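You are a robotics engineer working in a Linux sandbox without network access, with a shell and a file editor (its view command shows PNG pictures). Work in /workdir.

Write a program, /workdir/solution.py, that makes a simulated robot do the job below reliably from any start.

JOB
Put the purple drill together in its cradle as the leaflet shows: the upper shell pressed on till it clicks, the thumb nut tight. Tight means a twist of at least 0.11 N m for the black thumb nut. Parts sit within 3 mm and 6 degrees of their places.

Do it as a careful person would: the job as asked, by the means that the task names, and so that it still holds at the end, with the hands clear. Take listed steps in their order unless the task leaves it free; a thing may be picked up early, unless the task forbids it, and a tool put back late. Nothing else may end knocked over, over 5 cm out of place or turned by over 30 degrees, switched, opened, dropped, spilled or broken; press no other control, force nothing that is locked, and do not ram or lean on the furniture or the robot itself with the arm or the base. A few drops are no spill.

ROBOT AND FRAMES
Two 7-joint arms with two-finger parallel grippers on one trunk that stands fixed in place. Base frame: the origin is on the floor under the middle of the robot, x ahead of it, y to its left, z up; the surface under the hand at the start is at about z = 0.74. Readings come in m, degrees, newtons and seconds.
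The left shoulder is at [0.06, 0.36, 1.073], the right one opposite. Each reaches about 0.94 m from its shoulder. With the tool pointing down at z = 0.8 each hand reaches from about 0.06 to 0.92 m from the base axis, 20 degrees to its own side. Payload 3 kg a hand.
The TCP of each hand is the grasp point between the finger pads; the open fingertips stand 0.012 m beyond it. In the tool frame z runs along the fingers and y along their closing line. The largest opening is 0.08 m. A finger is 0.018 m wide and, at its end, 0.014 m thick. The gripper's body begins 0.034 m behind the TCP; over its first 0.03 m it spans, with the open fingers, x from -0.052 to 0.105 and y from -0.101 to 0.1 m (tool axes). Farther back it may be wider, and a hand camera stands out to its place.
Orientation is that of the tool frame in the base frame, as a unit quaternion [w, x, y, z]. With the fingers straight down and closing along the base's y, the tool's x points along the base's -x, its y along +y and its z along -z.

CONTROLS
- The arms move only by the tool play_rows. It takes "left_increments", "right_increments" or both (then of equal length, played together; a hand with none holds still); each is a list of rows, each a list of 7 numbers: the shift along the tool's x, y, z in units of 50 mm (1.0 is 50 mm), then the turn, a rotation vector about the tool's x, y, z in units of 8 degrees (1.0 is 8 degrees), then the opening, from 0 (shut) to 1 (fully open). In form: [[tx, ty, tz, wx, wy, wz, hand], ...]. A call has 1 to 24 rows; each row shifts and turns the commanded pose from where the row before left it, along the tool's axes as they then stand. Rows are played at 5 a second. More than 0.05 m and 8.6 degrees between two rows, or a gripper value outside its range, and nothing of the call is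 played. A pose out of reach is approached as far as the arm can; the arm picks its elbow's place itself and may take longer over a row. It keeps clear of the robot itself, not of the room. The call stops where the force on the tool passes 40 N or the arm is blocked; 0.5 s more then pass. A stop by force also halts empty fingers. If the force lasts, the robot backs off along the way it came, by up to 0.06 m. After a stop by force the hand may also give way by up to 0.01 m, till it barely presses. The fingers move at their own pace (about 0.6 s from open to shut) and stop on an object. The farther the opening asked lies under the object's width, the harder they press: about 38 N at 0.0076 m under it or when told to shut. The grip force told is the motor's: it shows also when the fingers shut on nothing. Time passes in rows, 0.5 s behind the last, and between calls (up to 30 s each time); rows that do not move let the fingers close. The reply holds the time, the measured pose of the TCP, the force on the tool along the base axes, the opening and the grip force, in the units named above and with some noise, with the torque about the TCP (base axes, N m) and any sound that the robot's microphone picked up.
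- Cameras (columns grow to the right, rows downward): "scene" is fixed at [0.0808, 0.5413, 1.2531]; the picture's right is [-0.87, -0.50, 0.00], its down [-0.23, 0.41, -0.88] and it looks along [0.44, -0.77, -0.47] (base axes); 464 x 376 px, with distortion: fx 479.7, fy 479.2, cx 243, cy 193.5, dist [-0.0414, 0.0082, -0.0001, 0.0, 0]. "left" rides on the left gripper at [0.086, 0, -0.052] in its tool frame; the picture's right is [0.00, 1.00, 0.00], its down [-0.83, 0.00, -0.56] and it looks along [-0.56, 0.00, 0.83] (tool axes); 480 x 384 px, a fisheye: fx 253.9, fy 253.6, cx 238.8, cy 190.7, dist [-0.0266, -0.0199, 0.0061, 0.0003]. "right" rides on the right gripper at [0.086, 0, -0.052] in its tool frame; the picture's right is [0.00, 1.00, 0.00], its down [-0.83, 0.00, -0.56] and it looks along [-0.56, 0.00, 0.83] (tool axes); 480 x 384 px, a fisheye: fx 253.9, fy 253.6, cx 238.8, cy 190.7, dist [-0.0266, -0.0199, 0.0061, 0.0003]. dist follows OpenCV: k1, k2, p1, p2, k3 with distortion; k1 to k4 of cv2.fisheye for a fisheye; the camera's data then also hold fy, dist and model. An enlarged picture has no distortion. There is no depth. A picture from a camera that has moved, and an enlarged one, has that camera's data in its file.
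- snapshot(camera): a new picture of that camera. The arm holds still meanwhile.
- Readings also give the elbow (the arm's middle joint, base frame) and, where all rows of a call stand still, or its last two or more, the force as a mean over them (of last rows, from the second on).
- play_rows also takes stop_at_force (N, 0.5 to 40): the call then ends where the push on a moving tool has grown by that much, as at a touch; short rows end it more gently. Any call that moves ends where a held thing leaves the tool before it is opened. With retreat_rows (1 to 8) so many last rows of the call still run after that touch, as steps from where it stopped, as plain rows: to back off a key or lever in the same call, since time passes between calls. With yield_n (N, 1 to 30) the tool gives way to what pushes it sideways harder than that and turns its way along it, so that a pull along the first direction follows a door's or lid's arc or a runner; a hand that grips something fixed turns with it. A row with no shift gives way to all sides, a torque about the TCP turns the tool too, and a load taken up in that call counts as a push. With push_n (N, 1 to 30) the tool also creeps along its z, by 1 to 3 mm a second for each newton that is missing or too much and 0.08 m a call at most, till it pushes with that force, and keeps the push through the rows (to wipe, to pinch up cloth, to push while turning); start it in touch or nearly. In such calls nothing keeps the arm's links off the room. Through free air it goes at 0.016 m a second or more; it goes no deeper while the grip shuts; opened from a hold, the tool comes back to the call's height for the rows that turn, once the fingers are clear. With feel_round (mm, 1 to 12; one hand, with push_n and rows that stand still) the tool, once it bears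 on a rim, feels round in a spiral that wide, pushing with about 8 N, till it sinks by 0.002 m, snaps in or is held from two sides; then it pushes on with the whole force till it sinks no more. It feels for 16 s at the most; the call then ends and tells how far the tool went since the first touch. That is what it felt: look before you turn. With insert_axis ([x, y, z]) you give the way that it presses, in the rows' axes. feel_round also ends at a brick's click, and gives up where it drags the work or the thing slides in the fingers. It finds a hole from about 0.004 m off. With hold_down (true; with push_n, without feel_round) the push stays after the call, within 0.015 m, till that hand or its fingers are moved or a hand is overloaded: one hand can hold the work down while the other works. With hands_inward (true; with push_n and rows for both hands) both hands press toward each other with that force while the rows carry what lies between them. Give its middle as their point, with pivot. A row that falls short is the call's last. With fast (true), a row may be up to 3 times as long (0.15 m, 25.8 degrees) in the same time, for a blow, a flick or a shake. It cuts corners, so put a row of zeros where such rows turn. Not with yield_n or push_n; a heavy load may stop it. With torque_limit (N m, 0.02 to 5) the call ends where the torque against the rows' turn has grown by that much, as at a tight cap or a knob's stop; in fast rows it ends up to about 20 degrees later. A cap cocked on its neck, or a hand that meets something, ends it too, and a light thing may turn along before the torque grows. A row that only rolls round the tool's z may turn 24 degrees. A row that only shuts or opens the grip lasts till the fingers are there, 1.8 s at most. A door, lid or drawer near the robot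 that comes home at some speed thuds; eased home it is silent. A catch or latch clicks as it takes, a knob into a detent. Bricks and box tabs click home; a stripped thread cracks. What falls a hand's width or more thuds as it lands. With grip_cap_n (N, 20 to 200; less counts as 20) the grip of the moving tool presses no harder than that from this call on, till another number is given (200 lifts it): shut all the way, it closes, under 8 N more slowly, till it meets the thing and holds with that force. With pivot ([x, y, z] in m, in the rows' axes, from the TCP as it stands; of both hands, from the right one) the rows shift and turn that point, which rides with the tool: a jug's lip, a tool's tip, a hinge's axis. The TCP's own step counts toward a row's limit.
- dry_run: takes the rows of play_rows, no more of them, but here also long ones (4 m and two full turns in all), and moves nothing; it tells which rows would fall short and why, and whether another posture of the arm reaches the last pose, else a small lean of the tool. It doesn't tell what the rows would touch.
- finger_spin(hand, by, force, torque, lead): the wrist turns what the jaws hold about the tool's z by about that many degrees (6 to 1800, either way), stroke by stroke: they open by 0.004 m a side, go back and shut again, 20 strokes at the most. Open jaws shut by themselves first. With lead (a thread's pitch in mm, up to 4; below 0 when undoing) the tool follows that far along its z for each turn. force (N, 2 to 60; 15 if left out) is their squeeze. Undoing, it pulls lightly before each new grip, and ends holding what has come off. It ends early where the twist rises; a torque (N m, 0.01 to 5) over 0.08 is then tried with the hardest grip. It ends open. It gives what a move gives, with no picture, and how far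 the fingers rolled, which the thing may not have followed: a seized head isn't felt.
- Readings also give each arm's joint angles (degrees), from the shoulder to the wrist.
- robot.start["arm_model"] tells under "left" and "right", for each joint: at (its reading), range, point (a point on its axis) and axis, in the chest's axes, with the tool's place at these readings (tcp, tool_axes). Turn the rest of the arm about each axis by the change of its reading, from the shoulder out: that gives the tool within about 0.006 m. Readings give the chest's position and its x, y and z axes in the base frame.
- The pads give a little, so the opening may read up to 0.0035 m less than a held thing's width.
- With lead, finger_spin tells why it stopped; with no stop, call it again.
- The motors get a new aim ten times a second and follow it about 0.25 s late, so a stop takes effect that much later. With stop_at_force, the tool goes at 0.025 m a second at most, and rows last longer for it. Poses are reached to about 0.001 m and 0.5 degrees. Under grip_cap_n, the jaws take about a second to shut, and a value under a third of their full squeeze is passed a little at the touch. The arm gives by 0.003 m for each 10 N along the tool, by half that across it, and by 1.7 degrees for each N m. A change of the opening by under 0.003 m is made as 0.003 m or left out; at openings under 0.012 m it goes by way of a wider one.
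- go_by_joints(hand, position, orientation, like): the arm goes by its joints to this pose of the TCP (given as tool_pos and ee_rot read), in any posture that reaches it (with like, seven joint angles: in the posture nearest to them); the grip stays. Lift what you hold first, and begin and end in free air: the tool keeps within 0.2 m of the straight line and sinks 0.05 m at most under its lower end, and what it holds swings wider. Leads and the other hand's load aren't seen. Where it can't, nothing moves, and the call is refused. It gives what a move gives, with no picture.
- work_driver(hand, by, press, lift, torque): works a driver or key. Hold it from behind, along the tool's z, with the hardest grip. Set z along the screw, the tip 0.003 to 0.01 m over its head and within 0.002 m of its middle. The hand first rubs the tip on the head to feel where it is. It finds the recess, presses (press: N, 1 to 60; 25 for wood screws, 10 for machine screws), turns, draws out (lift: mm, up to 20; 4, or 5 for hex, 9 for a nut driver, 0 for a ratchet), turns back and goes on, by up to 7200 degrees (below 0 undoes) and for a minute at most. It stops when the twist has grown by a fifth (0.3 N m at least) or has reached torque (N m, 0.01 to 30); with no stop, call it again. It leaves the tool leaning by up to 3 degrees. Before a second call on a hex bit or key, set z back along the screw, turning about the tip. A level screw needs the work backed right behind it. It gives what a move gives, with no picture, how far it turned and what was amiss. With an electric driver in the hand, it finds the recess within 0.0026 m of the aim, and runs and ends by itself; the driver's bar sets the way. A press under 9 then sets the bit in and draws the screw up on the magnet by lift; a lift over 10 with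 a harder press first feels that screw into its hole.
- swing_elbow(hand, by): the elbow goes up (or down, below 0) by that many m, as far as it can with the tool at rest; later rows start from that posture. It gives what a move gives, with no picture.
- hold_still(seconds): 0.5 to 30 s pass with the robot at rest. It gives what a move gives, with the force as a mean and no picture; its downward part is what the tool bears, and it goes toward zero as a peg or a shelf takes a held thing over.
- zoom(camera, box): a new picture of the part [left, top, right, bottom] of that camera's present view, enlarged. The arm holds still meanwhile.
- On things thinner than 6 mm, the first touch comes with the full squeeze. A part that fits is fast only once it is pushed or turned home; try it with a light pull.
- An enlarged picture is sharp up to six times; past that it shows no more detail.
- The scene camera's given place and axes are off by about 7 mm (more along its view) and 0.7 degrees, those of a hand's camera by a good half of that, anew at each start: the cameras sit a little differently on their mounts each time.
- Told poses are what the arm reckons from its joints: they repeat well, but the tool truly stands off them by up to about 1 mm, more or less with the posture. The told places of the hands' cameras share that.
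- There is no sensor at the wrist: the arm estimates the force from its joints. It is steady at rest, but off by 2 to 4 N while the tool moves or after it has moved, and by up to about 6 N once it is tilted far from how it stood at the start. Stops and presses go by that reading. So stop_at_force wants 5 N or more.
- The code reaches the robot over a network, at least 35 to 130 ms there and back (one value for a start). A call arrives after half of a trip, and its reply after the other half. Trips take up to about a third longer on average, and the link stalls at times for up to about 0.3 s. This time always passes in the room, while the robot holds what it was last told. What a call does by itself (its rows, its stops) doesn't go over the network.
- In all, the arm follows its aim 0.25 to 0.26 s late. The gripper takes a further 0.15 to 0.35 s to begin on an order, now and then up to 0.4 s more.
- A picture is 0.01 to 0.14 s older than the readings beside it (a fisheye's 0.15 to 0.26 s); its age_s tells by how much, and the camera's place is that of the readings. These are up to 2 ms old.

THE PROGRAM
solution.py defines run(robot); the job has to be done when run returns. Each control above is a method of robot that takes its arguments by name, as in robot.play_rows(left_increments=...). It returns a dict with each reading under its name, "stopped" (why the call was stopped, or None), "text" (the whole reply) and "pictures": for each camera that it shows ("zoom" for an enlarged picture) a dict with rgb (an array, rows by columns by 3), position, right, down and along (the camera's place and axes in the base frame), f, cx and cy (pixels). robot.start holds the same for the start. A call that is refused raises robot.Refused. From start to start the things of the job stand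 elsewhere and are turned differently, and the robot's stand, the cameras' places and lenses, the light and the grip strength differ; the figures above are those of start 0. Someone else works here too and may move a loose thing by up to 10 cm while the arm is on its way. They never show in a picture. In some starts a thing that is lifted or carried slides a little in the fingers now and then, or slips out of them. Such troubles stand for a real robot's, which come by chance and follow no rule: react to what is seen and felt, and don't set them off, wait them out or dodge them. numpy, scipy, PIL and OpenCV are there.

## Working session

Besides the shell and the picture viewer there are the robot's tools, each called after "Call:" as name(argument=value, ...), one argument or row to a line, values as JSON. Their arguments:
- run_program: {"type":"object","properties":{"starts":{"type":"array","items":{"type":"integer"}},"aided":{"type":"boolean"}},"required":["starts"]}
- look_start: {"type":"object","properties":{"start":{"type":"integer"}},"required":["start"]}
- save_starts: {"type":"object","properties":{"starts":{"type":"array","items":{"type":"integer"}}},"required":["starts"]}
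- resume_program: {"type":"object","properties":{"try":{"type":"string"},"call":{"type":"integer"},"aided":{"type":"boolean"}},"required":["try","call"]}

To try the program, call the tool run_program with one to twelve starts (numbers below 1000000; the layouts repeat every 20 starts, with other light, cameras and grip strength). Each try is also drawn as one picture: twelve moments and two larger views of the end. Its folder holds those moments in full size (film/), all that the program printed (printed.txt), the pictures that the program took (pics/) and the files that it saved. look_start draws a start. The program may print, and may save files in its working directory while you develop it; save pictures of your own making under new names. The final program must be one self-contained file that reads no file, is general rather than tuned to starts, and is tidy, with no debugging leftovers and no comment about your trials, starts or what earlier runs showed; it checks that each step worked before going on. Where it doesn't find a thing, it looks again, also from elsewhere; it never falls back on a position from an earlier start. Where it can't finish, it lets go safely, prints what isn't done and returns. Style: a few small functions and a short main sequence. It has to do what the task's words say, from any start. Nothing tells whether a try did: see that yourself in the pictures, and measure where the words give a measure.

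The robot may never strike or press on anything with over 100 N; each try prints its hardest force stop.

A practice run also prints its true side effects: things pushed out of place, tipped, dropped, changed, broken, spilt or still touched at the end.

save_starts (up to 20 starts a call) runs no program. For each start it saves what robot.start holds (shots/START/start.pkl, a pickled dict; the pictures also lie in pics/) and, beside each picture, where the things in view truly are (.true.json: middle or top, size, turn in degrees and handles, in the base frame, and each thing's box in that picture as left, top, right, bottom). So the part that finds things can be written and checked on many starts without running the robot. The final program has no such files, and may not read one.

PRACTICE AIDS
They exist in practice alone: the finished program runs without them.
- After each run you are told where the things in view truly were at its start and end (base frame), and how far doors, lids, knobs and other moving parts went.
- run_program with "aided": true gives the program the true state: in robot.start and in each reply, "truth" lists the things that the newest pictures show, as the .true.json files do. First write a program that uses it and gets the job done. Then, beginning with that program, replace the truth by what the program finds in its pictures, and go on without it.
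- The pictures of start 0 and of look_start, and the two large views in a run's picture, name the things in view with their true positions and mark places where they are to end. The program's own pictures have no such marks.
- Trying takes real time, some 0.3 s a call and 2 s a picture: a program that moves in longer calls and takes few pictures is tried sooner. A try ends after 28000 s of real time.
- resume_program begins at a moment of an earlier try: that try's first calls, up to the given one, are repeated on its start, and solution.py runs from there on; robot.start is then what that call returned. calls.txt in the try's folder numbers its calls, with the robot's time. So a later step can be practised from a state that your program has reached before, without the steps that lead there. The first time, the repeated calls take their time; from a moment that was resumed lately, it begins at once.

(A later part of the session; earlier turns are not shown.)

```bash
cd /workdir && cat src/f_job.py
```

```text
# ---------------------------------------------------------------- moving a part

def sight(bench, arm, part):
    """Measure the part once more, with the hand already over it. Returns the view."""
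    was = part.pose
    view = arm.look(moved(was, part.shape.skin), 22)
    poses = [frame(*shift) @ was for shift in sorted(product(np.arange(-15, 16, 1.5), repeat=2), key=norm)]
    pose, merit = best_fit(part.shape, poses, view, ON_TABLE, bench.solids(part), step=2)
    if merit < 0.3 or apart(was, pose)[0] > 5:
        raise Mishap(f'the {part.name} is not where it was')
    part.pose = pose
    return view


def reach_for(arm, tool, approach):
    """Bring the fingers in gently from a little way off."""
    arm.settle(approach)
    if arm.feel(tool, 5, 9) or apart(arm.pose, tool)[0] > 2.5:
        raise Mishap('the fingers met something on their way in')
    arm.settle(tool)


def take(bench, part, plan):
    """Grip the part as planned, measure how it sits in the fingers, and lift it."""
    arm, others, tilt = plan.arm, bench.solids(part), 0.3 if plan.square else 5
    arm.grip = min(80, plan.opening)
    bench.travel(arm, part.pose @ plan.grip @ frame(z=-55))
    views = [sight(bench, arm, part)]
    reach_for(arm, part.pose @ plan.grip, part.pose @ plan.grip @ frame(z=-30))
    views.append(arm.look(moved(part.pose, part.shape.skin)))
    part.pose = fit(part.shape, part.pose, views, (1.5, 1.5, 1, tilt, tilt, 2), others, 1.2)[0]
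    arm.load, arm.held = part, inv(plan.grip)
    arm.set_grip(0)
    view = arm.look(moved(part.pose, part.shape.skin))
    part.pose, arm.plainness = fit(part.shape, part.pose, [view], (1.5, 1.5, 0.1, tilt, tilt, 2), others, 1.2)
    if abs(arm.opening + 1 - plan.width) > (3 if plan.square else 5) or arm.plainness < 0.25:
        let_go(arm, plan.opening)
        raise Mishap(f'the fingers did not close on the {part.name}')
    arm.held, arm.width = inv(view.tool) @ part.pose, arm.opening
    arm.go([raised(arm.aim, 45)])
    check_hold(arm)


def check_hold(arm):
    if abs(arm.opening - arm.width) > 3:
        raise Mishap(f'the {arm.load.name} slipped out of the fingers')


def measure_hold(bench, arm):
    """See whether the load has slid in the fingers, and note where it now sits. Returns False if that stays unknown."""
    shape, others = arm.load.shape, bench.solids(arm.load)
    view = arm.look(moved(arm.pose @ arm.held, shape.skin), 30)
    check_hold(arm)
    slides = sorted(product(range(-7, 8), range(-4, 10), range(-15, 16, 3)), key=norm)
    for swing in 0, 22, -22, 44, -44:
        poses = [view.tool @ frame(x, 0, z + 7, ry=swing + ry) @ frame(z=-7) @ arm.held for x, z, ry in slides]
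        pose, merit = best_fit(shape, poses, view, IN_HAND, others, axes=view.tool)
        if merit > 0.8 * arm.plainness:
            if seen_shift(shape, view.tool @ arm.held, pose, view, others) > (0.8 if shape is UPPER_SHELL else 1.2):
                arm.held = inv(view.tool) @ pose
            return True
    return False


def as_planned(plan):
    return max(apart(plan.grip, inv(plan.arm.held))) < 3


def let_go(arm, opening):
    """Open the fingers this far and draw them back."""
    arm.set_grip(opening)
    arm.rest()
    arm.load = None
    arm.go([arm.aim @ frame(z=-20), raised(arm.aim @ frame(z=-20), 30)])


def set_down(bench, part, plan):
    arm = plan.arm
    bench.travel(arm, raised(plan.goal, 30) @ inv(arm.held))
    if measure_hold(bench, arm) and not as_planned(plan):
        plan = setting_aside(bench, replace(plan, grip=inv(arm.held)), part)
        bench.travel(arm, raised(plan.goal, 30) @ inv(arm.held))
    arm.feel(raised(plan.goal, 0.3) @ inv(arm.held), 4, 8)
    check_hold(arm)
    let_go(arm, plan.width + RELEASE)
    part.pose = plan.goal
    if bench.stands(part, part.pose):
        part.upset, part.tried_grips = False, part.tried_grips[:-1]


def set_aside(bench, part, plan):
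    take(bench, part, plan)
    set_down(bench, part, plan)


def drag(bench, part, plan):
    """Draw the part over the mat with the shut fingers resting on top of it."""
    arm, start = plan.arm, part.pose @ plan.grip
    arm.grip = 0
    bench.travel(arm, raised(start, 30))
    arm.settle(raised(start, 6))
    if not arm.feel(raised(start, -6), 1, 6):
        raise Mishap(f'the fingers did not meet the {part.name}')
    arm.go([raised(arm.aim, -2)])
    arm.feel(plan.goal @ inv(part.pose) @ arm.aim, 4, 15)
    arm.go([raised(arm.aim, 45)])
    part.pose = plan.goal


def recover(bench):
    """Lift the hands clear of the table, and put down what they still hold."""
    for arm in bench.arms:
        arm.rest()
        part, arm.aim = arm.load, arm.pose
        if part:
            part.pose = frame(*(arm.pose @ arm.held)[:2, 3]) @ bench.upright(part.shape)
        arm.move(raised(arm.aim, max(0, bench.table + 130 - arm.aim[2, 3])))
        arm.rest(1)
        arm.load, arm.width = part if arm.opening > 2 else None, arm.opening
        if arm.load:
            set_down(bench, part, setting_aside(bench, Plan(0, arm, inv(arm.held), arm.opening + 1), part))


# ---------------------------------------------------------------- seating a part

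def sight_seat(bench, part, plan):
    """The plan, with its goal corrected by how the lower shell looks when the empty hand is over the seat."""
    arm = plan.arm
    arm.grip = plan.width + RELEASE
    bench.travel(arm, raised(plan.goal, part.entry + 12) @ plan.grip)
    view = arm.look(ring(*plan.goal[:2, 3], arm.shell[2, 3], max(55, part.shape.length / 2)))
    shell = fit(LOWER_SHELL, arm.shell, [view], (0.7, 0.7, 0.4, 0.08, 0.08, 0.3), bench.solids(shell=False), 0.8)[0]
    return replace(plan, goal=shell @ inv(arm.shell) @ plan.goal)


def allow_for_slide(bench, part, plan):
    """The plan, made good for the way in which the part now sits in the fingers."""
    if measure_hold(bench, plan.arm):
        anew = leaving(bench, replace(plan, grip=inv(plan.arm.held)), plan.goal, part.drop + 1, bench.points(part))
        if anew.cost < np.inf or as_planned(plan):
            return anew if anew.cost < np.inf else plan
    raise Mishap(f'the {part.name} has slid too far in the fingers')


def lower(bench, part, plan):
    """Lower the load into its seat. Where it meets a rim, try again a little to the side."""
    arm, goal = plan.arm, plan.goal
    for x, y in [(0, 0), (0, 0), *ring(0, 0, 0, 0.9)[:-1:10, :2], *ring(0, 0, 0, 1.7)[:-1:5, :2]]:
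        there, lift = frame(x, y) @ goal, max(plan.lift, part.proud)
        arm.settle(raised(there, part.entry + 2) @ inv(arm.held), moved(arm.held, part.shape.corners), 0.3)
        arm.move(raised(there, lift) @ inv(arm.held), step=2, stop_at_force=11 if part.shape is NUT else 7)
        check_hold(arm)
        height = (arm.pose @ arm.held - goal)[2, 3]
        if height < lift + 3:
            return
        arm.go([raised(arm.aim, part.entry + 4 - height)])
        plan = allow_for_slide(bench, part, plan)
    raise Mishap(f'the {part.name} did not go in')


def inspect(bench, arm, part):
    """Measure the part where it should now sit."""
    seat = arm.shell @ frame(*part.seat)
    view = arm.look(moved(seat, part.shape.skin), 16)
    poses = [raised(seat, z) @ frame(rx=rx, ry=ry)
             for z, rx, ry in product(range(14), *[(0, -5, 5, -10, 10, -15, 15)] * 2)]
    poses += [seat @ frame(*shift) for shift in product(*[np.linspace(-1.4, 1.4, 5)] * 2, range(part.proud + 1))]
    part.pose, merit = best_fit(part.shape, poses, view, (0.7, 0.7, 3, 3, 3, 1.5), bench.solids(part))
    if merit < 0.25:
        raise Mishap(f'the {part.name} is not seen in its seat')


def sits(part, shell, proud):
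    """Whether the part lies in its seat, or no higher over it than proud."""
    offs = [unframe(inv(shell @ frame(*part.seat)) @ part.pose @ same) for same in part.likenesses()]
    return any(norm(off[:2]) < 2.5 and -2.5 < off[2] < proud + 2 and norm(off[3:5]) < 5 and abs(off[5]) < 8
               for off in offs)


def handiest(bench, point, opening, most_lean):
    """The arm and the tool pose that best bring the fingertips to this point of the lower shell's frame."""
    points, boxes = bench.points(), hand_boxes(opening)

    def cost(arm, tool, lean):
        return (strain(bench, arm, tool) + 0.05 * arm.wrist_yaw(tool)[1] + 2 * arm.sign + 0.7 * lean
                - 3 * min(5, bench.room(raised(tool, 2), boxes, points)))

    choices = [(arm, tool, lean) for arm in bench.arms for tool, lean in fingertips_on(moved(arm.shell, point))
               if lean <= most_lean]
    return min(choices, key=lambda choice: cost(*choice))[:2]


def press(bench, point, force):
    """Press down with the shut fingers on this point of the lower shell's frame. Returns the arm that did it."""
    arm, tool = handiest(bench, np.array(point), 0, 40)
    arm.grip = 0
    bench.travel(arm, raised(tool, 25))
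    arm.go([raised(tool, 5)])
    arm.move(raised(tool, -6 - 0.4 * force), step=1.2, stop_at_force=force)
    arm.go([raised(tool, 40)])
    return arm


def put_in(bench, part, plan):
    """Carry the part to its seat and see that it is down in it; if it is not, give it a light push."""
    arm = plan.arm
    take(bench, part, plan)
    bench.travel(arm, raised(plan.goal, part.entry + 12) @ inv(arm.held))
    lower(bench, part, allow_for_slide(bench, part, plan))
    part.pose = plan.goal
    let_go(arm, plan.width + RELEASE)
    inspect(bench, arm, part)
    if not sits(part, arm.shell, part.proud) and not part.proud:
        points = moved(inv(arm.shell) @ part.pose, part.shape.skin)
        arm = press(bench, points[points[:, 2] > points[:, 2].max() - 2].mean(0), 9)
        inspect(bench, arm, part)
    if not sits(part, arm.shell, part.proud):
        raise Mishap(f'the {part.name} is not down in its seat')


def place(bench, part):
    """Get the part into its seat, first moving it or others aside where that is needed."""
    for _ in range(20):
        mover = next((other for other in bench.parts if other.upset), None) or in_the_way(bench) or part
        was_upset = mover.upset
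        bench.locate(mover)
        if mover is part and sits(part, bench.shell, part.proud):
            break
        if was_upset and not mover.upset:
            continue
        mover.upset = True
        plan = choose(bench, mover, seat=mover is part)
        mover.tried_grips += ((plan.arm, plan.grip),)
        if plan.action == 'seat':
            put_in(bench, part, sight_seat(bench, part, plan))
            break
        (drag if plan.action == 'drag' else set_aside)(bench, mover, plan)
    else:
        raise Mishap(f'the {part.name} could not be got ready to go in')
    part.pose, part.upset, part.seated = bench.shell @ frame(*part.seat), False, True


# ---------------------------------------------------------------- closing the drill

def press_shut(bench, shell):
    """Press on the upper shell till it clicks, and see that it is down."""
    for point, force in product(((-5, 15, 22), (-18, -30, 22), (-10, 62, 28)), (30, 37)):
        arm = press(bench, point, force)
        inspect(bench, arm, shell)
        if any(ear.heard_click for ear in bench.arms) and sits(shell, arm.shell, 0):
            return
    raise Mishap('the upper shell did not click')


def tighten(bench, nut):
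    """Spin the nut down its stud till it is tight."""
    arm, tool = handiest(bench, np.add(nut.seat, (0, 0, -1)), 34, 0)
    arm.grip, tight = 34, False
    bench.travel(arm, raised(tool, 30))
    for torque in [0.18] * 6 + [0.14] * 2:
        inspect(bench, arm, nut)
        height = (nut.pose - arm.shell)[2, 3] - nut.seat[2]
        if tight and height < 2.5:
            return arm.go([raised(arm.aim, 40)])
        arm.settle(raised(tool, max(0, height - 1)))
        arm.note(bench.robot.finger_spin(hand=arm.side, by=900, force=15, torque=torque, lead=0.8))
        arm.aim, tight = arm.pose, 'torque asked' in (arm.reply['stopped'] or '')
    raise Mishap('the thumb nut did not get tight')


def withdraw(bench):
    recover(bench)
    for arm in bench.arms:
        bench.park(arm)


def attempt(bench, step, *parts):
    """Do the step, getting clear and starting it again after each mishap. Returns whether it was done."""
    for mishaps in range(8):
        try:
            if mishaps:
                recover(bench)
            step(bench, *parts)
            return True
        except (Mishap, bench.robot.Refused) as mishap:
            print('Mishap:', mishap)
    return False


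def run(robot):
    bench = Bench(robot)
    *inner, shell, holder, nut = bench.parts
    steps = [('find the cradle and the parts', Bench.explore),
             *[(f'put in the {part.name}', place, part) for part in inner],
             ('put on the upper shell', place, shell), ('press it shut', press_shut, shell),
             ('put on the bit holder', place, holder),
             ('put on the thumb nut', place, nut), ('tighten it', tighten, nut)]
    try:
        while steps and attempt(bench, *steps[0][1:]):
            steps.pop(0)
    finally:
        attempt(bench, withdraw)
        print('Not done: ' + ', '.join(step[0] for step in steps) if steps else 'The drill is together.')
```

```bash
cd /workdir && cat src/e_bench.py
```

```text
# ---------------------------------------------------------------- the bench

class Bench:
    """The two arms and all that is known about the things on the table."""

    def __init__(self, robot):
        self.robot = robot
        self.arms = [Arm(robot, 'right'), Arm(robot, 'left')]
        self.parts = drill_parts()
        self.table = 740.0
        self.shell = self.stand = None
        self.clutter = np.zeros((0, 3))

    def things(self, but=(), shell=True):
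        known = [(LOWER_SHELL, self.shell if shell else None), (STAND, self.stand)]
        known += [(part.shape, part.pose) for part in self.parts if part not in but]
        return [(shape, pose) for shape, pose in known if pose is not None]

    def solids(self, *but, shell=True):
        return [solid for shape, pose in self.things(but, shell) for solid in shape.at(pose)]

    def points(self, *but):
        points = np.vstack([np.zeros((0, 3)), *(moved(pose, shape.skin) for shape, pose in self.things(but))])
        return thinned(points[points[:, 2] > self.table + 2])

    def outlook(self, part):
        """The points on all other things as they will stand at this part's turn."""
        earlier = self.parts[:self.parts.index(part)]
        seated = [moved(self.shell @ frame(*other.seat), other.shape.skin) for other in earlier]
        return thinned(np.vstack([self.points(part, *earlier), *seated]))

    def upright(self, shape):
        return frame(z=self.table - shape.bottom(np.eye(4)))

    def stands(self, part, pose):
        """Whether the part would stand upright on the table at this pose."""
        return tilt_of(pose) < 1 and part.shape.bottom(pose) < self.table + 3.5

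    def borne(self, part, pose):
        """Whether the table or some other thing would bear the part at this pose."""
        gap = part.shape.bottom(pose) - self.table
        return gap > -2.5 and (gap < 3.5 or KDTree(self.points(part)).query(moved(pose, part.shape.skin))[0].min() < 6)

    def vacant(self, part, pose):
        """Whether the other parts leave room for this one at this pose."""
        points = moved(pose, part.shape.skin)
        inside = [solid.contains(points) for solid in self.solids(part, shell=False) if solid.colour != 'wood']
        return np.any(inside, axis=0).mean() < 0.3

    def nearer_arm(self, place):
        return min(self.arms, key=lambda arm: norm(place[:2] - arm.shoulder[:2]) + 100 * arm.sign)

    def park(self, arm):
        home = tool_pose((400, 450 * arm.sign, self.table + 330), -90 * arm.sign)
        if apart(arm.pose, home)[0] > 20:
            self.glide(arm, home)
            if not arm.raise_elbow():
                arm.unwind()

    def travel(self, arm, goal):
        """Take the hand to goal, with the other one out of its way."""
        self.park(next(other for other in self.arms if other is not arm))
        self.glide(arm, goal)
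        if not arm.raise_elbow():
            self.park(arm)
            self.glide(arm, goal)
            arm.raise_elbow()

    def glide(self, arm, goal):
        """Go up, across and down, no higher than the things on the way make it necessary."""
        boxes = hand_boxes(max(arm.opening, arm.grip))
        if arm.load:
            corners = moved(arm.held, arm.load.shape.corners)
            boxes = np.vstack([boxes, np.c_[corners.min(0), corners.max(0)].ravel()])
        points = np.vstack([self.points(arm.load), self.clutter])
        routes = []
        for rise, back in product((0, 15, 30, 50, 80, 120), (0, 100)):
            top = max(arm.aim[2, 3], goal[2, 3]) + rise
            first, last = (arm.drawn_in(raised(pose, top - pose[2, 3]), 5) for pose in (arm.aim, goal))
            way = arm.line(first, last, 10)
            stops = [first, frame(x=-back) @ way[len(way) // 2], last]
            way = [first, *arm.line(*stops[:2], 15), *arm.line(*stops[1:], 15)]
            high = points[points[:, 2] > top - 150]
            routes.append((min(self.room(pose, boxes, high) for pose in way), stops))
            if routes[-1][0] > 12:
                break
        first, middle, last = max(routes, key=lambda route: route[0])[1]
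        for leg in [first], [middle, last], [goal]:
            if max(apart(arm.aim, leg[-1])) > 1:
                arm.go(leg)

    def room(self, tool, boxes, points):
        """How much room these boxes about the tool have, to the table and to these points."""
        return min(clearance(tool, boxes, points), 2 * (extents(tool, boxes)[0][:, 2].min() - self.table))

    def look_at(self, arm, points, yaw, slant, distance):
        """A view of these points, with the hand turned inward by yaw and the camera at a slant to the vertical."""
        turn = tool_pose((0, 0, 0), -arm.sign * yaw) @ frame(ry=22 - slant)
        back, middle = -(turn @ frame(ry=-22))[:3, 2], (points.min(0) + points.max(0)) / 2
        for farther in range(0, 200, 20):
            tool = arm.drawn_in(frame(*middle + (distance + farther) * back) @ turn @ frame(*-arm.mount[:3, 3]), 35)
            if clearance(tool, hand_boxes(80), self.clutter) > 12:
                break
        self.travel(arm, tool)
        return arm.look(points)

    def look_down(self, arm, place, reach=200, height=400):
        """A view of the table around this place, taken from straight above."""
        out = place[:2] - arm.shoulder[:2]
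        yaw = min(180, 195 - arm.sign * np.degrees(np.arctan2(out[1], out[0])))
        return self.look_at(arm, box(-reach, reach, -reach, reach, 0, 0) + [*place[:2], self.table], yaw, 0, height)

    def survey(self, shift=(0, 0)):
        """Views that cover the part of the table which the arms reach."""
        right, left = self.arms
        tiles = [(left, 470, 330), (left, 770, 330), (right, 470, -230), (right, 470, -510),
                 (right, 770, -510), (right, 770, -230), (right, 770, 50), (right, 470, 50)]
        return [self.look_down(arm, np.add((x, y), shift)) for arm, x, y in tiles]

    def charts(self, views):
        return [Chart(view, self.table) for view in views]

    def calibrate(self, arm):
        """See the empty shell from all round, to learn its place and the camera's place on the hand."""
        points = moved(self.shell, LOWER_SHELL.points[LOWER_SHELL.points[:, 2] < 1])
        points = np.vstack([points, moved(self.shell, np.array([*STUD, 30]))])
        views = [self.look_at(arm, points, yaw, slant, 205)
                 for yaw, slant in ((180, -3), (170, 30), (100, 5), (80, 40), (0, 15), (-10, 45), (-55, 25))]
        pose, merit = calibrated(arm, views, self.shell)
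        if merit < 0.5:
            raise Mishap(f'the {arm.side} camera did not make out the lower shell')
        arm.shell = self.shell = pose
        self.table = pose[2, 3] - SHELL_HEIGHT

    def explore(self):
        """Find the cradle, the parts and whatever else stands about."""
        for arm in self.arms:
            arm.raise_elbow()
        for shift in (0, 0), (-60, 90), (40, -90):
            views = self.survey(shift)
            matches = search(LOWER_SHELL, [self.upright(LOWER_SHELL)], self.charts(views), [],
                             slack=(6, 6, 8, 0.3, 0.3, 5))
            if matches:
                break
        else:
            raise Mishap('the cradle was not found')
        self.shell = raised(matches[0][1], self.table + SHELL_HEIGHT - matches[0][1][2, 3])
        self.clutter = clutter(self.charts(views), self.solids(), self.table, self.shell[0, 3] + 120)
        right, left = self.arms
        self.calibrate(left)
        self.calibrate(right)
        left.agree_with(right)
        charts = self.charts(views)
        for part in sorted(self.parts, key=lambda part: -part.shape.length):
            part.pose = self.spot(part, charts)
        for part in self.parts:
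            if part.pose is None:
                self.find(part)
        self.clutter = clutter(charts, self.solids(), self.table, self.shell[0, 3] + 120)

    def spot(self, part, charts, guesses=()):
        """Where these charts show the part standing upright on the table (the slider in its stand), or None."""
        shape, stand = part.shape, self.stand
        if shape is SLIDER:
            shape, self.stand = SLIDER_IN_STAND, None
        matches = search(shape, [self.upright(shape)], charts, self.solids(part), guesses)
        self.stand = matches[0][1] if matches and shape is SLIDER_IN_STAND else stand
        return matches[0][1] if matches else None

    def sweeps(self, part):
        """Views of the place where the part was, then of the whole table."""
        if part.pose is not None:
            yield [self.look_down(self.nearer_arm(part.pose[:3, 3]), part.pose[:3, 3])]
        for shift in (-50, 80), (30, -70):
            yield self.survey(shift)

    def find(self, part):
        """Search for the part, however it may lie, on the table or on the drill."""
        rests = [raised(rest, self.table) for rest in part.rests()]
        guesses = [] if part.pose is None else [(0.35, part.pose)]
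        for charts in map(self.charts, self.sweeps(part)):
            if part.shape is SLIDER:
                self.spot(part, charts)
            matches = search(part.shape, at_any_height(rests), charts, self.solids(part), slack=ANY_HEIGHT, least=0.12)
            likely = []
            for _, pose in sorted(matches + guesses, key=lambda match: -match[0]):
                if all(norm((pose - other)[:2, 3]) > 25 for other in likely):
                    likely.append(pose)
            if any(self.identify(part, pose, rests) for pose in likely[:4]):
                return
            guesses = []
        raise Mishap(f'the {part.name} was not found')

    def identify(self, part, guess, rests):
        """See the place of this guess from three sides. If the part is there, note how it lies."""
        place = guess[:3, 3]
        arm, reach = self.nearer_arm(place), part.shape.length / 2 + 30
        around = box(-reach, reach, -reach, reach, 0, 0) + place
        views = [self.look_down(arm, place, reach + 10, 250)]
        views += [self.look_at(arm, around, yaw, 28, 215) for yaw in (110, 0)]
        guesses = [guess] if part.pose is None else [guess, part.pose]
        poses = recognise(part.shape, rests, self.charts(views), self.solids(part), guesses)
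        pose = next((pose for pose in poses if self.borne(part, pose) and self.vacant(part, pose)), None)
        if pose is None:
            return False
        pose = min((pose @ same for same in part.likenesses()), key=tilt_of)
        up = np.eye(3)[np.abs(pose[2, :3]).argmax()] * np.sign(pose[2, :3])
        if pose[2, :3] @ up > np.cos(np.radians(5)):
            pose = pose @ frame(0, 0, 0, *np.degrees(np.cross(up, pose[2, :3])))
            gap = part.shape.bottom(pose) - self.table
            pose = raised(pose, -gap if gap < 1.2 else 0)
        part.pose, part.upset = pose, not self.stands(part, pose)
        return True

    def locate(self, part):
        """Measure the part from close above, and search for it if it is no longer as it was."""
        was = part.pose
        if not part.upset:
            view = self.look_down(self.nearer_arm(was[:3, 3]), was[:3, 3], part.shape.length / 2 + 35, 240)
            pose = self.spot(part, self.charts([view]), [was, was @ frame(rz=180)])
            if pose is not None and apart(was, pose)[0] < 15:
                part.pose = pose
                return
        self.find(part)


def calibrated(arm, views, pose):
    """Correct the camera's place on the hand by its views of the lower shell. Returns the shell's pose and merit."""
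    shifts = sorted(product(range(-18, 19, 2), range(-18, 19, 2), range(-24, 25, 4)), key=norm)
    seemed = [best_fit(LOWER_SHELL, [frame(*view.pose[:3, :3] @ shift) @ pose for shift in shifts], view,
                       (8, 8, 8, 0.5, 0.5, 1.5), step=2.5)[0] for view in views]

    def misfit(v):
        gaps = [(view.told @ frame(*v[6:]) @ inv(view.pose) @ seen - pose @ frame(*v[:6]))[:3, 3]
                for view, seen in zip(views, seemed)]
        return np.r_[np.ravel(gaps), v / [9, 9, 3, 0.01, 0.01, 0.01, 4, 4, 8, 0.4, 0.4, 0.4]]

    best = least_squares(misfit, np.zeros(12), loss='soft_l1').x
    arm.camera_error = frame(*best[6:])
    return fit(LOWER_SHELL, pose @ frame(*best[:6]), views, (3, 3, 3, 0.3, 0.3, 1), width=2, calibrate=True)


# ---------------------------------------------------------------- choosing a grip

RELEASE = 6
HEMMED_IN = 70
RELEASE_LEANS = np.array([DOWN @ frame(ry=pitch) @ frame(rx=roll)
                          for pitch in range(-24, 73, 3) for roll in range(-30, 31, 6)])


@dataclass
class Plan:
    """The arm takes the part with the tool at grip (in the part's frame) and lets go lift above goal.

    Only a grip that is square to the part's faces is good enough for seating it.
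    A drag takes the part to goal as well, with the shut fingers resting on it at grip.
    """
    cost: float
    arm: Arm
    grip: np.ndarray
    width: float
    square: bool = False
    opening: float = None
    goal: np.ndarray = None
    lift: float = 0
    action: str = 'seat'


@cache
def upright_holds(bench, part):
    """Every way in which an arm could hold the upright part, the plainest first."""
    found = []
    for grip in part.grips:
        pitches, rolls, slides = range(-30, 31, 6), range(-24, 25, 6), np.unique(grip.slide * np.linspace(-1, 1, 5))
        for flip, pitch, roll, depth, slide in product((0, 180), pitches, rolls, grip.depths, slides):
            skew = 0 if grip.round else np.radians(abs(roll))
            if depth - grip.width / 2 * np.tan(skew) < 3:
                continue
            pivot = 0 if grip.round else depth / 2
            tool = (frame(*grip.point, rz=grip.yaw + flip) @ DOWN @ frame(z=pivot, rx=roll)
                    @ frame(x=slide, z=-pivot, ry=pitch) @ frame(z=depth - 12))
            cost = (grip.cost + 0.7 * abs(pitch) + 1.2 * abs(roll) + 60 * skew + 2 * abs(slide)
                    + min(6, 3 * (grip.depths[0] - depth)))
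            width = grip.width * np.cos(skew) + depth * np.sin(skew)
            found += [Plan(cost + 3 * (arm.sign + 1), arm, tool, width, skew == 0) for arm in bench.arms]
    return sorted(found, key=lambda plan: plan.cost)


def pinch(shape, tool):
    """The tool centred on what lies between its pads, and the width of that; None if the pads would not hold it."""
    points = moved(inv(tool), shape.skin)
    points = points[(np.abs(points[:, 0]) < 10) & (np.abs(points[:, 2]) < 13)]
    core = points[(np.abs(points[:, 0]) < 7) & (points[:, 2] < 10)]
    if len(core) < 10 or not np.ptp(points[:, 1]) - 0.4 < np.ptp(core[:, 1]) < 70:
        return None
    low, high = core[:, 1].min(), core[:, 1].max()
    pads = core[core[:, 1] < low + 0.7], core[core[:, 1] > high - 0.7]
    if min(map(len, pads)) < 6 or norm((pads[0].mean(0) - pads[1].mean(0))[::2]) > 3:
        return None
    return tool @ frame(y=(low + high) / 2), high - low


def righting(part, grip, width):
    """The most nearly upright way to put the part down from this grip: the cost, the pose over height 0, the fall."""
    downs = inv(RELEASE_LEANS)[:, :3, 2] * -1
    hand = np.vstack([box(*limits) for limits in hand_boxes(width + RELEASE)])
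    lowest = (moved(inv(grip), part.shape.corners) @ downs.T).max(0)
    lifts = np.maximum(0, (hand @ downs.T).max(0) + 2.5 - lowest)
    ups = np.array([(inv(grip) @ same)[:3, 2] for same in part.likenesses()])
    tilts = np.degrees(np.arccos(np.clip((ups @ -downs.T).max(0), -1, 1)))
    costs = tilts + 1.5 * lifts + 4 * np.maximum(0, lifts - 8) + 4 * (1 - downs[:, 2])
    best = costs.argmin()
    return costs[best], raised(RELEASE_LEANS[best], lowest[best]) @ inv(grip), lifts[best]


def closing_lines(up):
    """The directions of a part along which the fingers might close, when this direction of it points up."""
    level, found = [axis for axis in np.eye(3) if abs(axis @ up) < 0.7], []
    rolled = [moved(frame(0, 0, 0, *axis * roll), np.cross(axis, up)) for axis in level for roll in (0, -22, 22)]
    for way in level + rolled:
        if abs(way @ up) < 0.45 and all(abs(way @ other) < 0.99 * norm(way) for other in found):
            found.append(way / norm(way))
    return [side * way for way in found for side in (1, -1)]


@cache
def righting_holds(bench, part, up):
    """Every way to hold the part when this direction of it points up; first those that set it most nearly upright."""
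    up, found = np.array(up) / norm(up), []
    for way in closing_lines(up):
        square, across = np.eye(4), np.cross(up, way) / norm(np.cross(up, way))
        square[:3, :3] = np.array([across, way, np.cross(across, way)]).T
        points = moved(inv(square), part.shape.corners)
        low, high = points.min(0), points.max(0)
        for x, tip, pitch in product(np.linspace(low[0] + 6, high[0] - 6, 5), np.linspace(low[2] + 7, high[2] - 1, 5),
                                     range(-24, 49, 6)):
            tool = square @ frame(x, 0, tip - 9 * np.sin(np.radians(abs(pitch))), ry=pitch) @ frame(z=-12)
            held = pinch(part.shape, tool)
            if held:
                cost = righting(part, *held)[0] + 0.15 * abs(pitch) + (norm(held[0][:3, 3]) / 8) ** 2
                found += [Plan(cost + 3 * (arm.sign + 1), arm, *held) for arm in bench.arms]
    found.sort(key=lambda plan: plan.cost)
    return [replace(plan, cost=0.6 * (plan.cost - found[0].cost)) for plan in found]


def holds(bench, part):
    if tilt_of(part.pose) < 1:
        return upright_holds(bench, part)
    return righting_holds(bench, part, tuple(part.pose[2, :3].round(2)))


def strain(bench, arm, tool):
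    """What it costs to be at the limit of the arm's reach, or close to the clutter."""
    if not arm.reaches(tool):
        return np.inf
    return (0.5 * max(0, 35 - arm.spare_reach(tool)) + 0.3 * max(0, arm.wrist_yaw(tool)[1] - 135)
            + np.interp(clearance(tool, hand_boxes(50), bench.clutter), (0, 1, 3, 8), (300, 40, 15, 0)))


def mistrust(part, arm, grip):
    """What it costs to try again what has been tried on this part in vain."""
    return 10 * sum(other is arm and max(apart(tried, grip)) < 15 for other, tried in part.tried_grips) ** 2


def taking(bench, plan, part, pose, points):
    """The plan, with the opening that gets the fingers round the part at this pose."""
    tool = pose @ plan.grip
    if (not plan.arm.reaches(tool) or bench.room(tool, hand_boxes(plan.width + 3), points) < 0.3
            or clearance(plan.grip, hand_boxes(plan.width + 2), part.shape.skin, 1) < 0.2):
        return replace(plan, cost=np.inf)
    spare, side = max((min(side, bench.room(tool, hand_boxes(plan.width + 2 * side), points)), side)
                      for side in (6, 4, 2.5, 1.5))
    cost = (strain(bench, plan.arm, tool) + 3 * max(0, 4 - spare) ** 2 + apart(plan.arm.pose, tool)[1] / 40
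            + mistrust(part, plan.arm, plan.grip))
    return replace(plan, cost=plan.cost + cost, opening=plan.width + 2 * side)


def leaving(bench, plan, goal, drop, points):
    """The plan, with the least height over goal at which the fingers can let go."""
    cost = strain(bench, plan.arm, goal @ plan.grip)
    for lift in range(drop + 1) if cost < np.inf else ():
        if bench.room(raised(goal, lift) @ plan.grip, hand_boxes(plan.width + RELEASE), points) > 1.2:
            return replace(plan, cost=plan.cost + cost + 1.5 * lift, goal=goal, lift=lift)
    return replace(plan, cost=np.inf)


def cheapest(plans, step, limit=np.inf):
    """The best that step makes of these plans, which come in the order of their costs."""
    best = Plan(np.inf, None, None, 0)
    for plan in plans:
        if plan.cost >= min(best.cost, limit):
            break
        best = min(best, step(plan), key=lambda plan: plan.cost)
    return best


def easiest(bench, part, points, limit=np.inf):
    """The easiest way to take the part from among these points."""
    return cheapest(holds(bench, part), lambda plan: taking(bench, plan, part, part.pose, points), limit)


def seating(bench, plan, part, points):
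    if plan.cost == np.inf or not plan.square:
        return replace(plan, cost=np.inf)
    seats = [plan.arm.shell @ frame(*part.seat, rz=turn) for turn in part.turns]
    seats = sorted(seats, key=lambda seat: plan.arm.wrist_yaw(seat @ plan.grip)[1])[:6]
    return min((leaving(bench, plan, seat, part.drop, points) for seat in seats), key=lambda plan: plan.cost)


def free_places(bench, part, points):
    """Bare places on the mat where the part could be set down, the handiest first."""
    places = np.mgrid[440:700:20, -460:460:20].reshape(2, -1).T
    space = KDTree(np.vstack([points, bench.clutter])[:, :2]).query(places)[0] - part.shape.length / 2
    cost = (norm(places - bench.shell[:2, 3], axis=1) + 0.5 * norm(places - part.pose[:2, 3], axis=1)
            + 20 * np.maximum(0, 45 - space))
    return places[np.argsort(cost)[:64:8]]


def setting_aside(bench, plan, part):
    """The plan, ending at a free place, with the part as nearly upright as can be and easy to seat from there."""
    now, later = bench.points(part), bench.outlook(part)
    second = cheapest(upright_holds(bench, part), lambda plan: seating(bench, plan, part, later))
    rest, fall = bench.upright(part.shape), 0
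    if bench.room(rest @ plan.grip, hand_boxes(plan.width + RELEASE), np.zeros((0, 3))) < 1 or tilt_of(plan.grip) < 135:
        _, rest, fall = righting(part, plan.grip, plan.width)
        rest = frame(*-rest[:2, 3], bench.table + fall) @ rest

    def cost(goal):
        again = taking(bench, second, part, goal, later).cost if tilt_of(goal) < 1 and second.arm else 0
        return (min(1000, leaving(bench, replace(plan, cost=0), goal, 3, now).cost) + min(200, again)
                + 0.003 * norm(lean_of(goal @ plan.grip)) * plan.arm.wrist_yaw(goal @ plan.grip)[1])

    goals = [frame(*place, rz=yaw) @ rest for place in free_places(bench, part, np.vstack([now, later]))
             for yaw in range(0, 360, 30)]
    return replace(plan, goal=min(goals, key=cost), action='set down')


def touching(bench, plan, pose, points):
    """What it costs to rest the shut fingers on the part at this pose."""
    tool = pose @ plan.grip
    return strain(bench, plan.arm, tool) if bench.room(tool, hand_boxes(0), points) > 2.5 else np.inf


def drag_point(part, way):
    """Where to press on the part, toward its back, to drag it this way, and what it costs that it may tip or roll."""
    body = moved(part.pose, part.shape.skin)
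    middle = body.mean(0)[:2]
    ahead, aside = (body[:, :2] - middle) @ way, np.abs((body[:, :2] - middle) @ [way[1], -way[0]])
    bottom, top = body[:, 2].min(), body[np.hypot(ahead, aside) < 7, 2].max()
    wanted = max(0, 0.75 * (top - bottom) - ahead[body[:, 2] < bottom + 1].max())
    back = min(wanted, max(0, -ahead[(body[:, 2] > top - 1) & (aside < 7)].min() - 3))
    return (*middle - back * way, top), 6 * (wanted - back)


def fingertips_on(point):
    """Every pose of the shut fingers with their lowest spot on this point, and how far it leans."""
    for yaw, pitch, roll in product(range(0, 360, 15), (0, 12, -12, 24, -24, 36), (0, 10, -10, 20, -20)):
        tool = frame(*point, rz=yaw) @ DOWN @ frame(ry=pitch) @ frame(rx=roll)
        yield tool @ frame(*np.sign(tool[2, :2].round(3)) * (9, 14), -12), abs(pitch) + 1.5 * abs(roll)


def drag_stances(bench, part, way, points):
    """Every way to rest the shut fingers on top of the part so as to drag it this way, the easiest first."""
    (point, risk), found = drag_point(part, way), []
    for tool, lean in fingertips_on(point):
        arms, grip = [arm for arm in bench.arms if arm.reaches(tool)], inv(part.pose) @ tool
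        if arms and clearance(grip, hand_boxes(0), part.shape.skin, 1) > -1:
            for arm in arms:
                plan = Plan(risk + lean + 3 * (arm.sign + 1), arm, grip, 0, action='drag')
                cost = touching(bench, plan, part.pose, points) + mistrust(part, arm, grip)
                found.append(replace(plan, cost=plan.cost + cost))
    return sorted(found, key=lambda plan: plan.cost)


def drawing(bench, plan, part, shift, points):
    """The plan, with the fingers drawing the part along by this shift."""
    path = [frame(*share * shift) @ part.pose for share in (0.25, 0.5, 0.75, 1)]
    return replace(plan, cost=plan.cost + max(touching(bench, plan, pose, points) for pose in path), goal=path[-1])


def dragging(bench, part, limit):
    """The best drag that makes a hemmed-in part easier to take, or None."""
    if part.shape.bottom(part.pose) > bench.table + 1.5:
        return None
    points, later, best = bench.points(part), bench.outlook(part), Plan(min(limit, 200), None, None, 0)
    stances = cache(lambda *way: drag_stances(bench, part, np.array(way), points))
    body = thinned(moved(part.pose, part.shape.skin), (4, 4, 500))[:, :2]
    obstacles = np.vstack([points, bench.clutter])
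    obstacles = KDTree(obstacles[obstacles[:, 2] > part.shape.bottom(part.pose) + 3, :2])
    gap = min(4, obstacles.query(body)[0].min() - 1.5)
    axis = part.pose[:2, np.abs(part.pose[2, :3]).argmin()]
    heading = np.degrees(np.arctan2(axis[1], axis[0]))
    for distance, way in product((20, 40, 65, 100, 150), ring(0, 0, 0, 1, heading, heading + 360)[:-1:2, :2]):
        goal, spare = frame(*distance * way) @ part.pose, best.cost - 0.15 * distance
        gaps = [obstacles.query(body + gone * way)[0].min() for gone in range(5, distance + 6, 5)]
        if min(gaps) < gap or goal[0, 3] < 400:
            continue
        after = cheapest(holds(bench, part)[::3], lambda plan: taking(bench, plan, part, goal, later), min(spare, 70))
        if after.cost < spare:
            pull = cheapest(stances(*way), lambda plan: drawing(bench, plan, part, distance * way, points),
                            2 * (spare - after.cost))
            pull = replace(pull, cost=0.5 * pull.cost + 0.15 * distance + after.cost)
            best = min(best, pull, key=lambda plan: plan.cost)
    return best if best.arm else None


def choose(bench, part, seat):
    """The best thing to do with the part: take it to its seat if it may go there, set it aside, or drag it free."""
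    points, plans = bench.points(part), holds(bench, part)
    first = easiest(bench, part, points)
    freeing = first.cost > HEMMED_IN and dragging(bench, part, first.cost)
    if freeing:
        return freeing
    if first.cost == np.inf:
        raise Mishap(f'there is no way to grip the {part.name}')
    if seat and tilt_of(part.pose) < 1:
        limit = first.cost + cheapest(plans, lambda plan: seating(bench, plan, part, points)).cost + 35
        direct = cheapest(
            plans, lambda plan: seating(bench, taking(bench, plan, part, part.pose, points), part, points), limit)
        if direct.cost < limit:
            return direct
    return setting_aside(bench, first, part)


def in_the_way(bench):
    """A part to move first: one that would be hemmed in at its turn, or a neighbour that hems it in."""
    loose = [part for part in bench.parts if not part.seated]
    for part in loose:
        wanted = min(200, easiest(bench, part, bench.outlook(part), 90).cost - 35)
        if wanted < 5:
            continue
        if easiest(bench, part, bench.points(part), wanted).cost < wanted:
            return part
        for other in loose:
            if (other is not part and apart(other.pose, part.pose)[0] < 200
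                    and easiest(bench, part, bench.points(part, other), wanted).cost < min(wanted, HEMMED_IN)
                    and easiest(bench, other, bench.points(other), HEMMED_IN).cost < HEMMED_IN):
                return other
        if wanted == 200 and dragging(bench, part, wanted):
            return part
    return None
```

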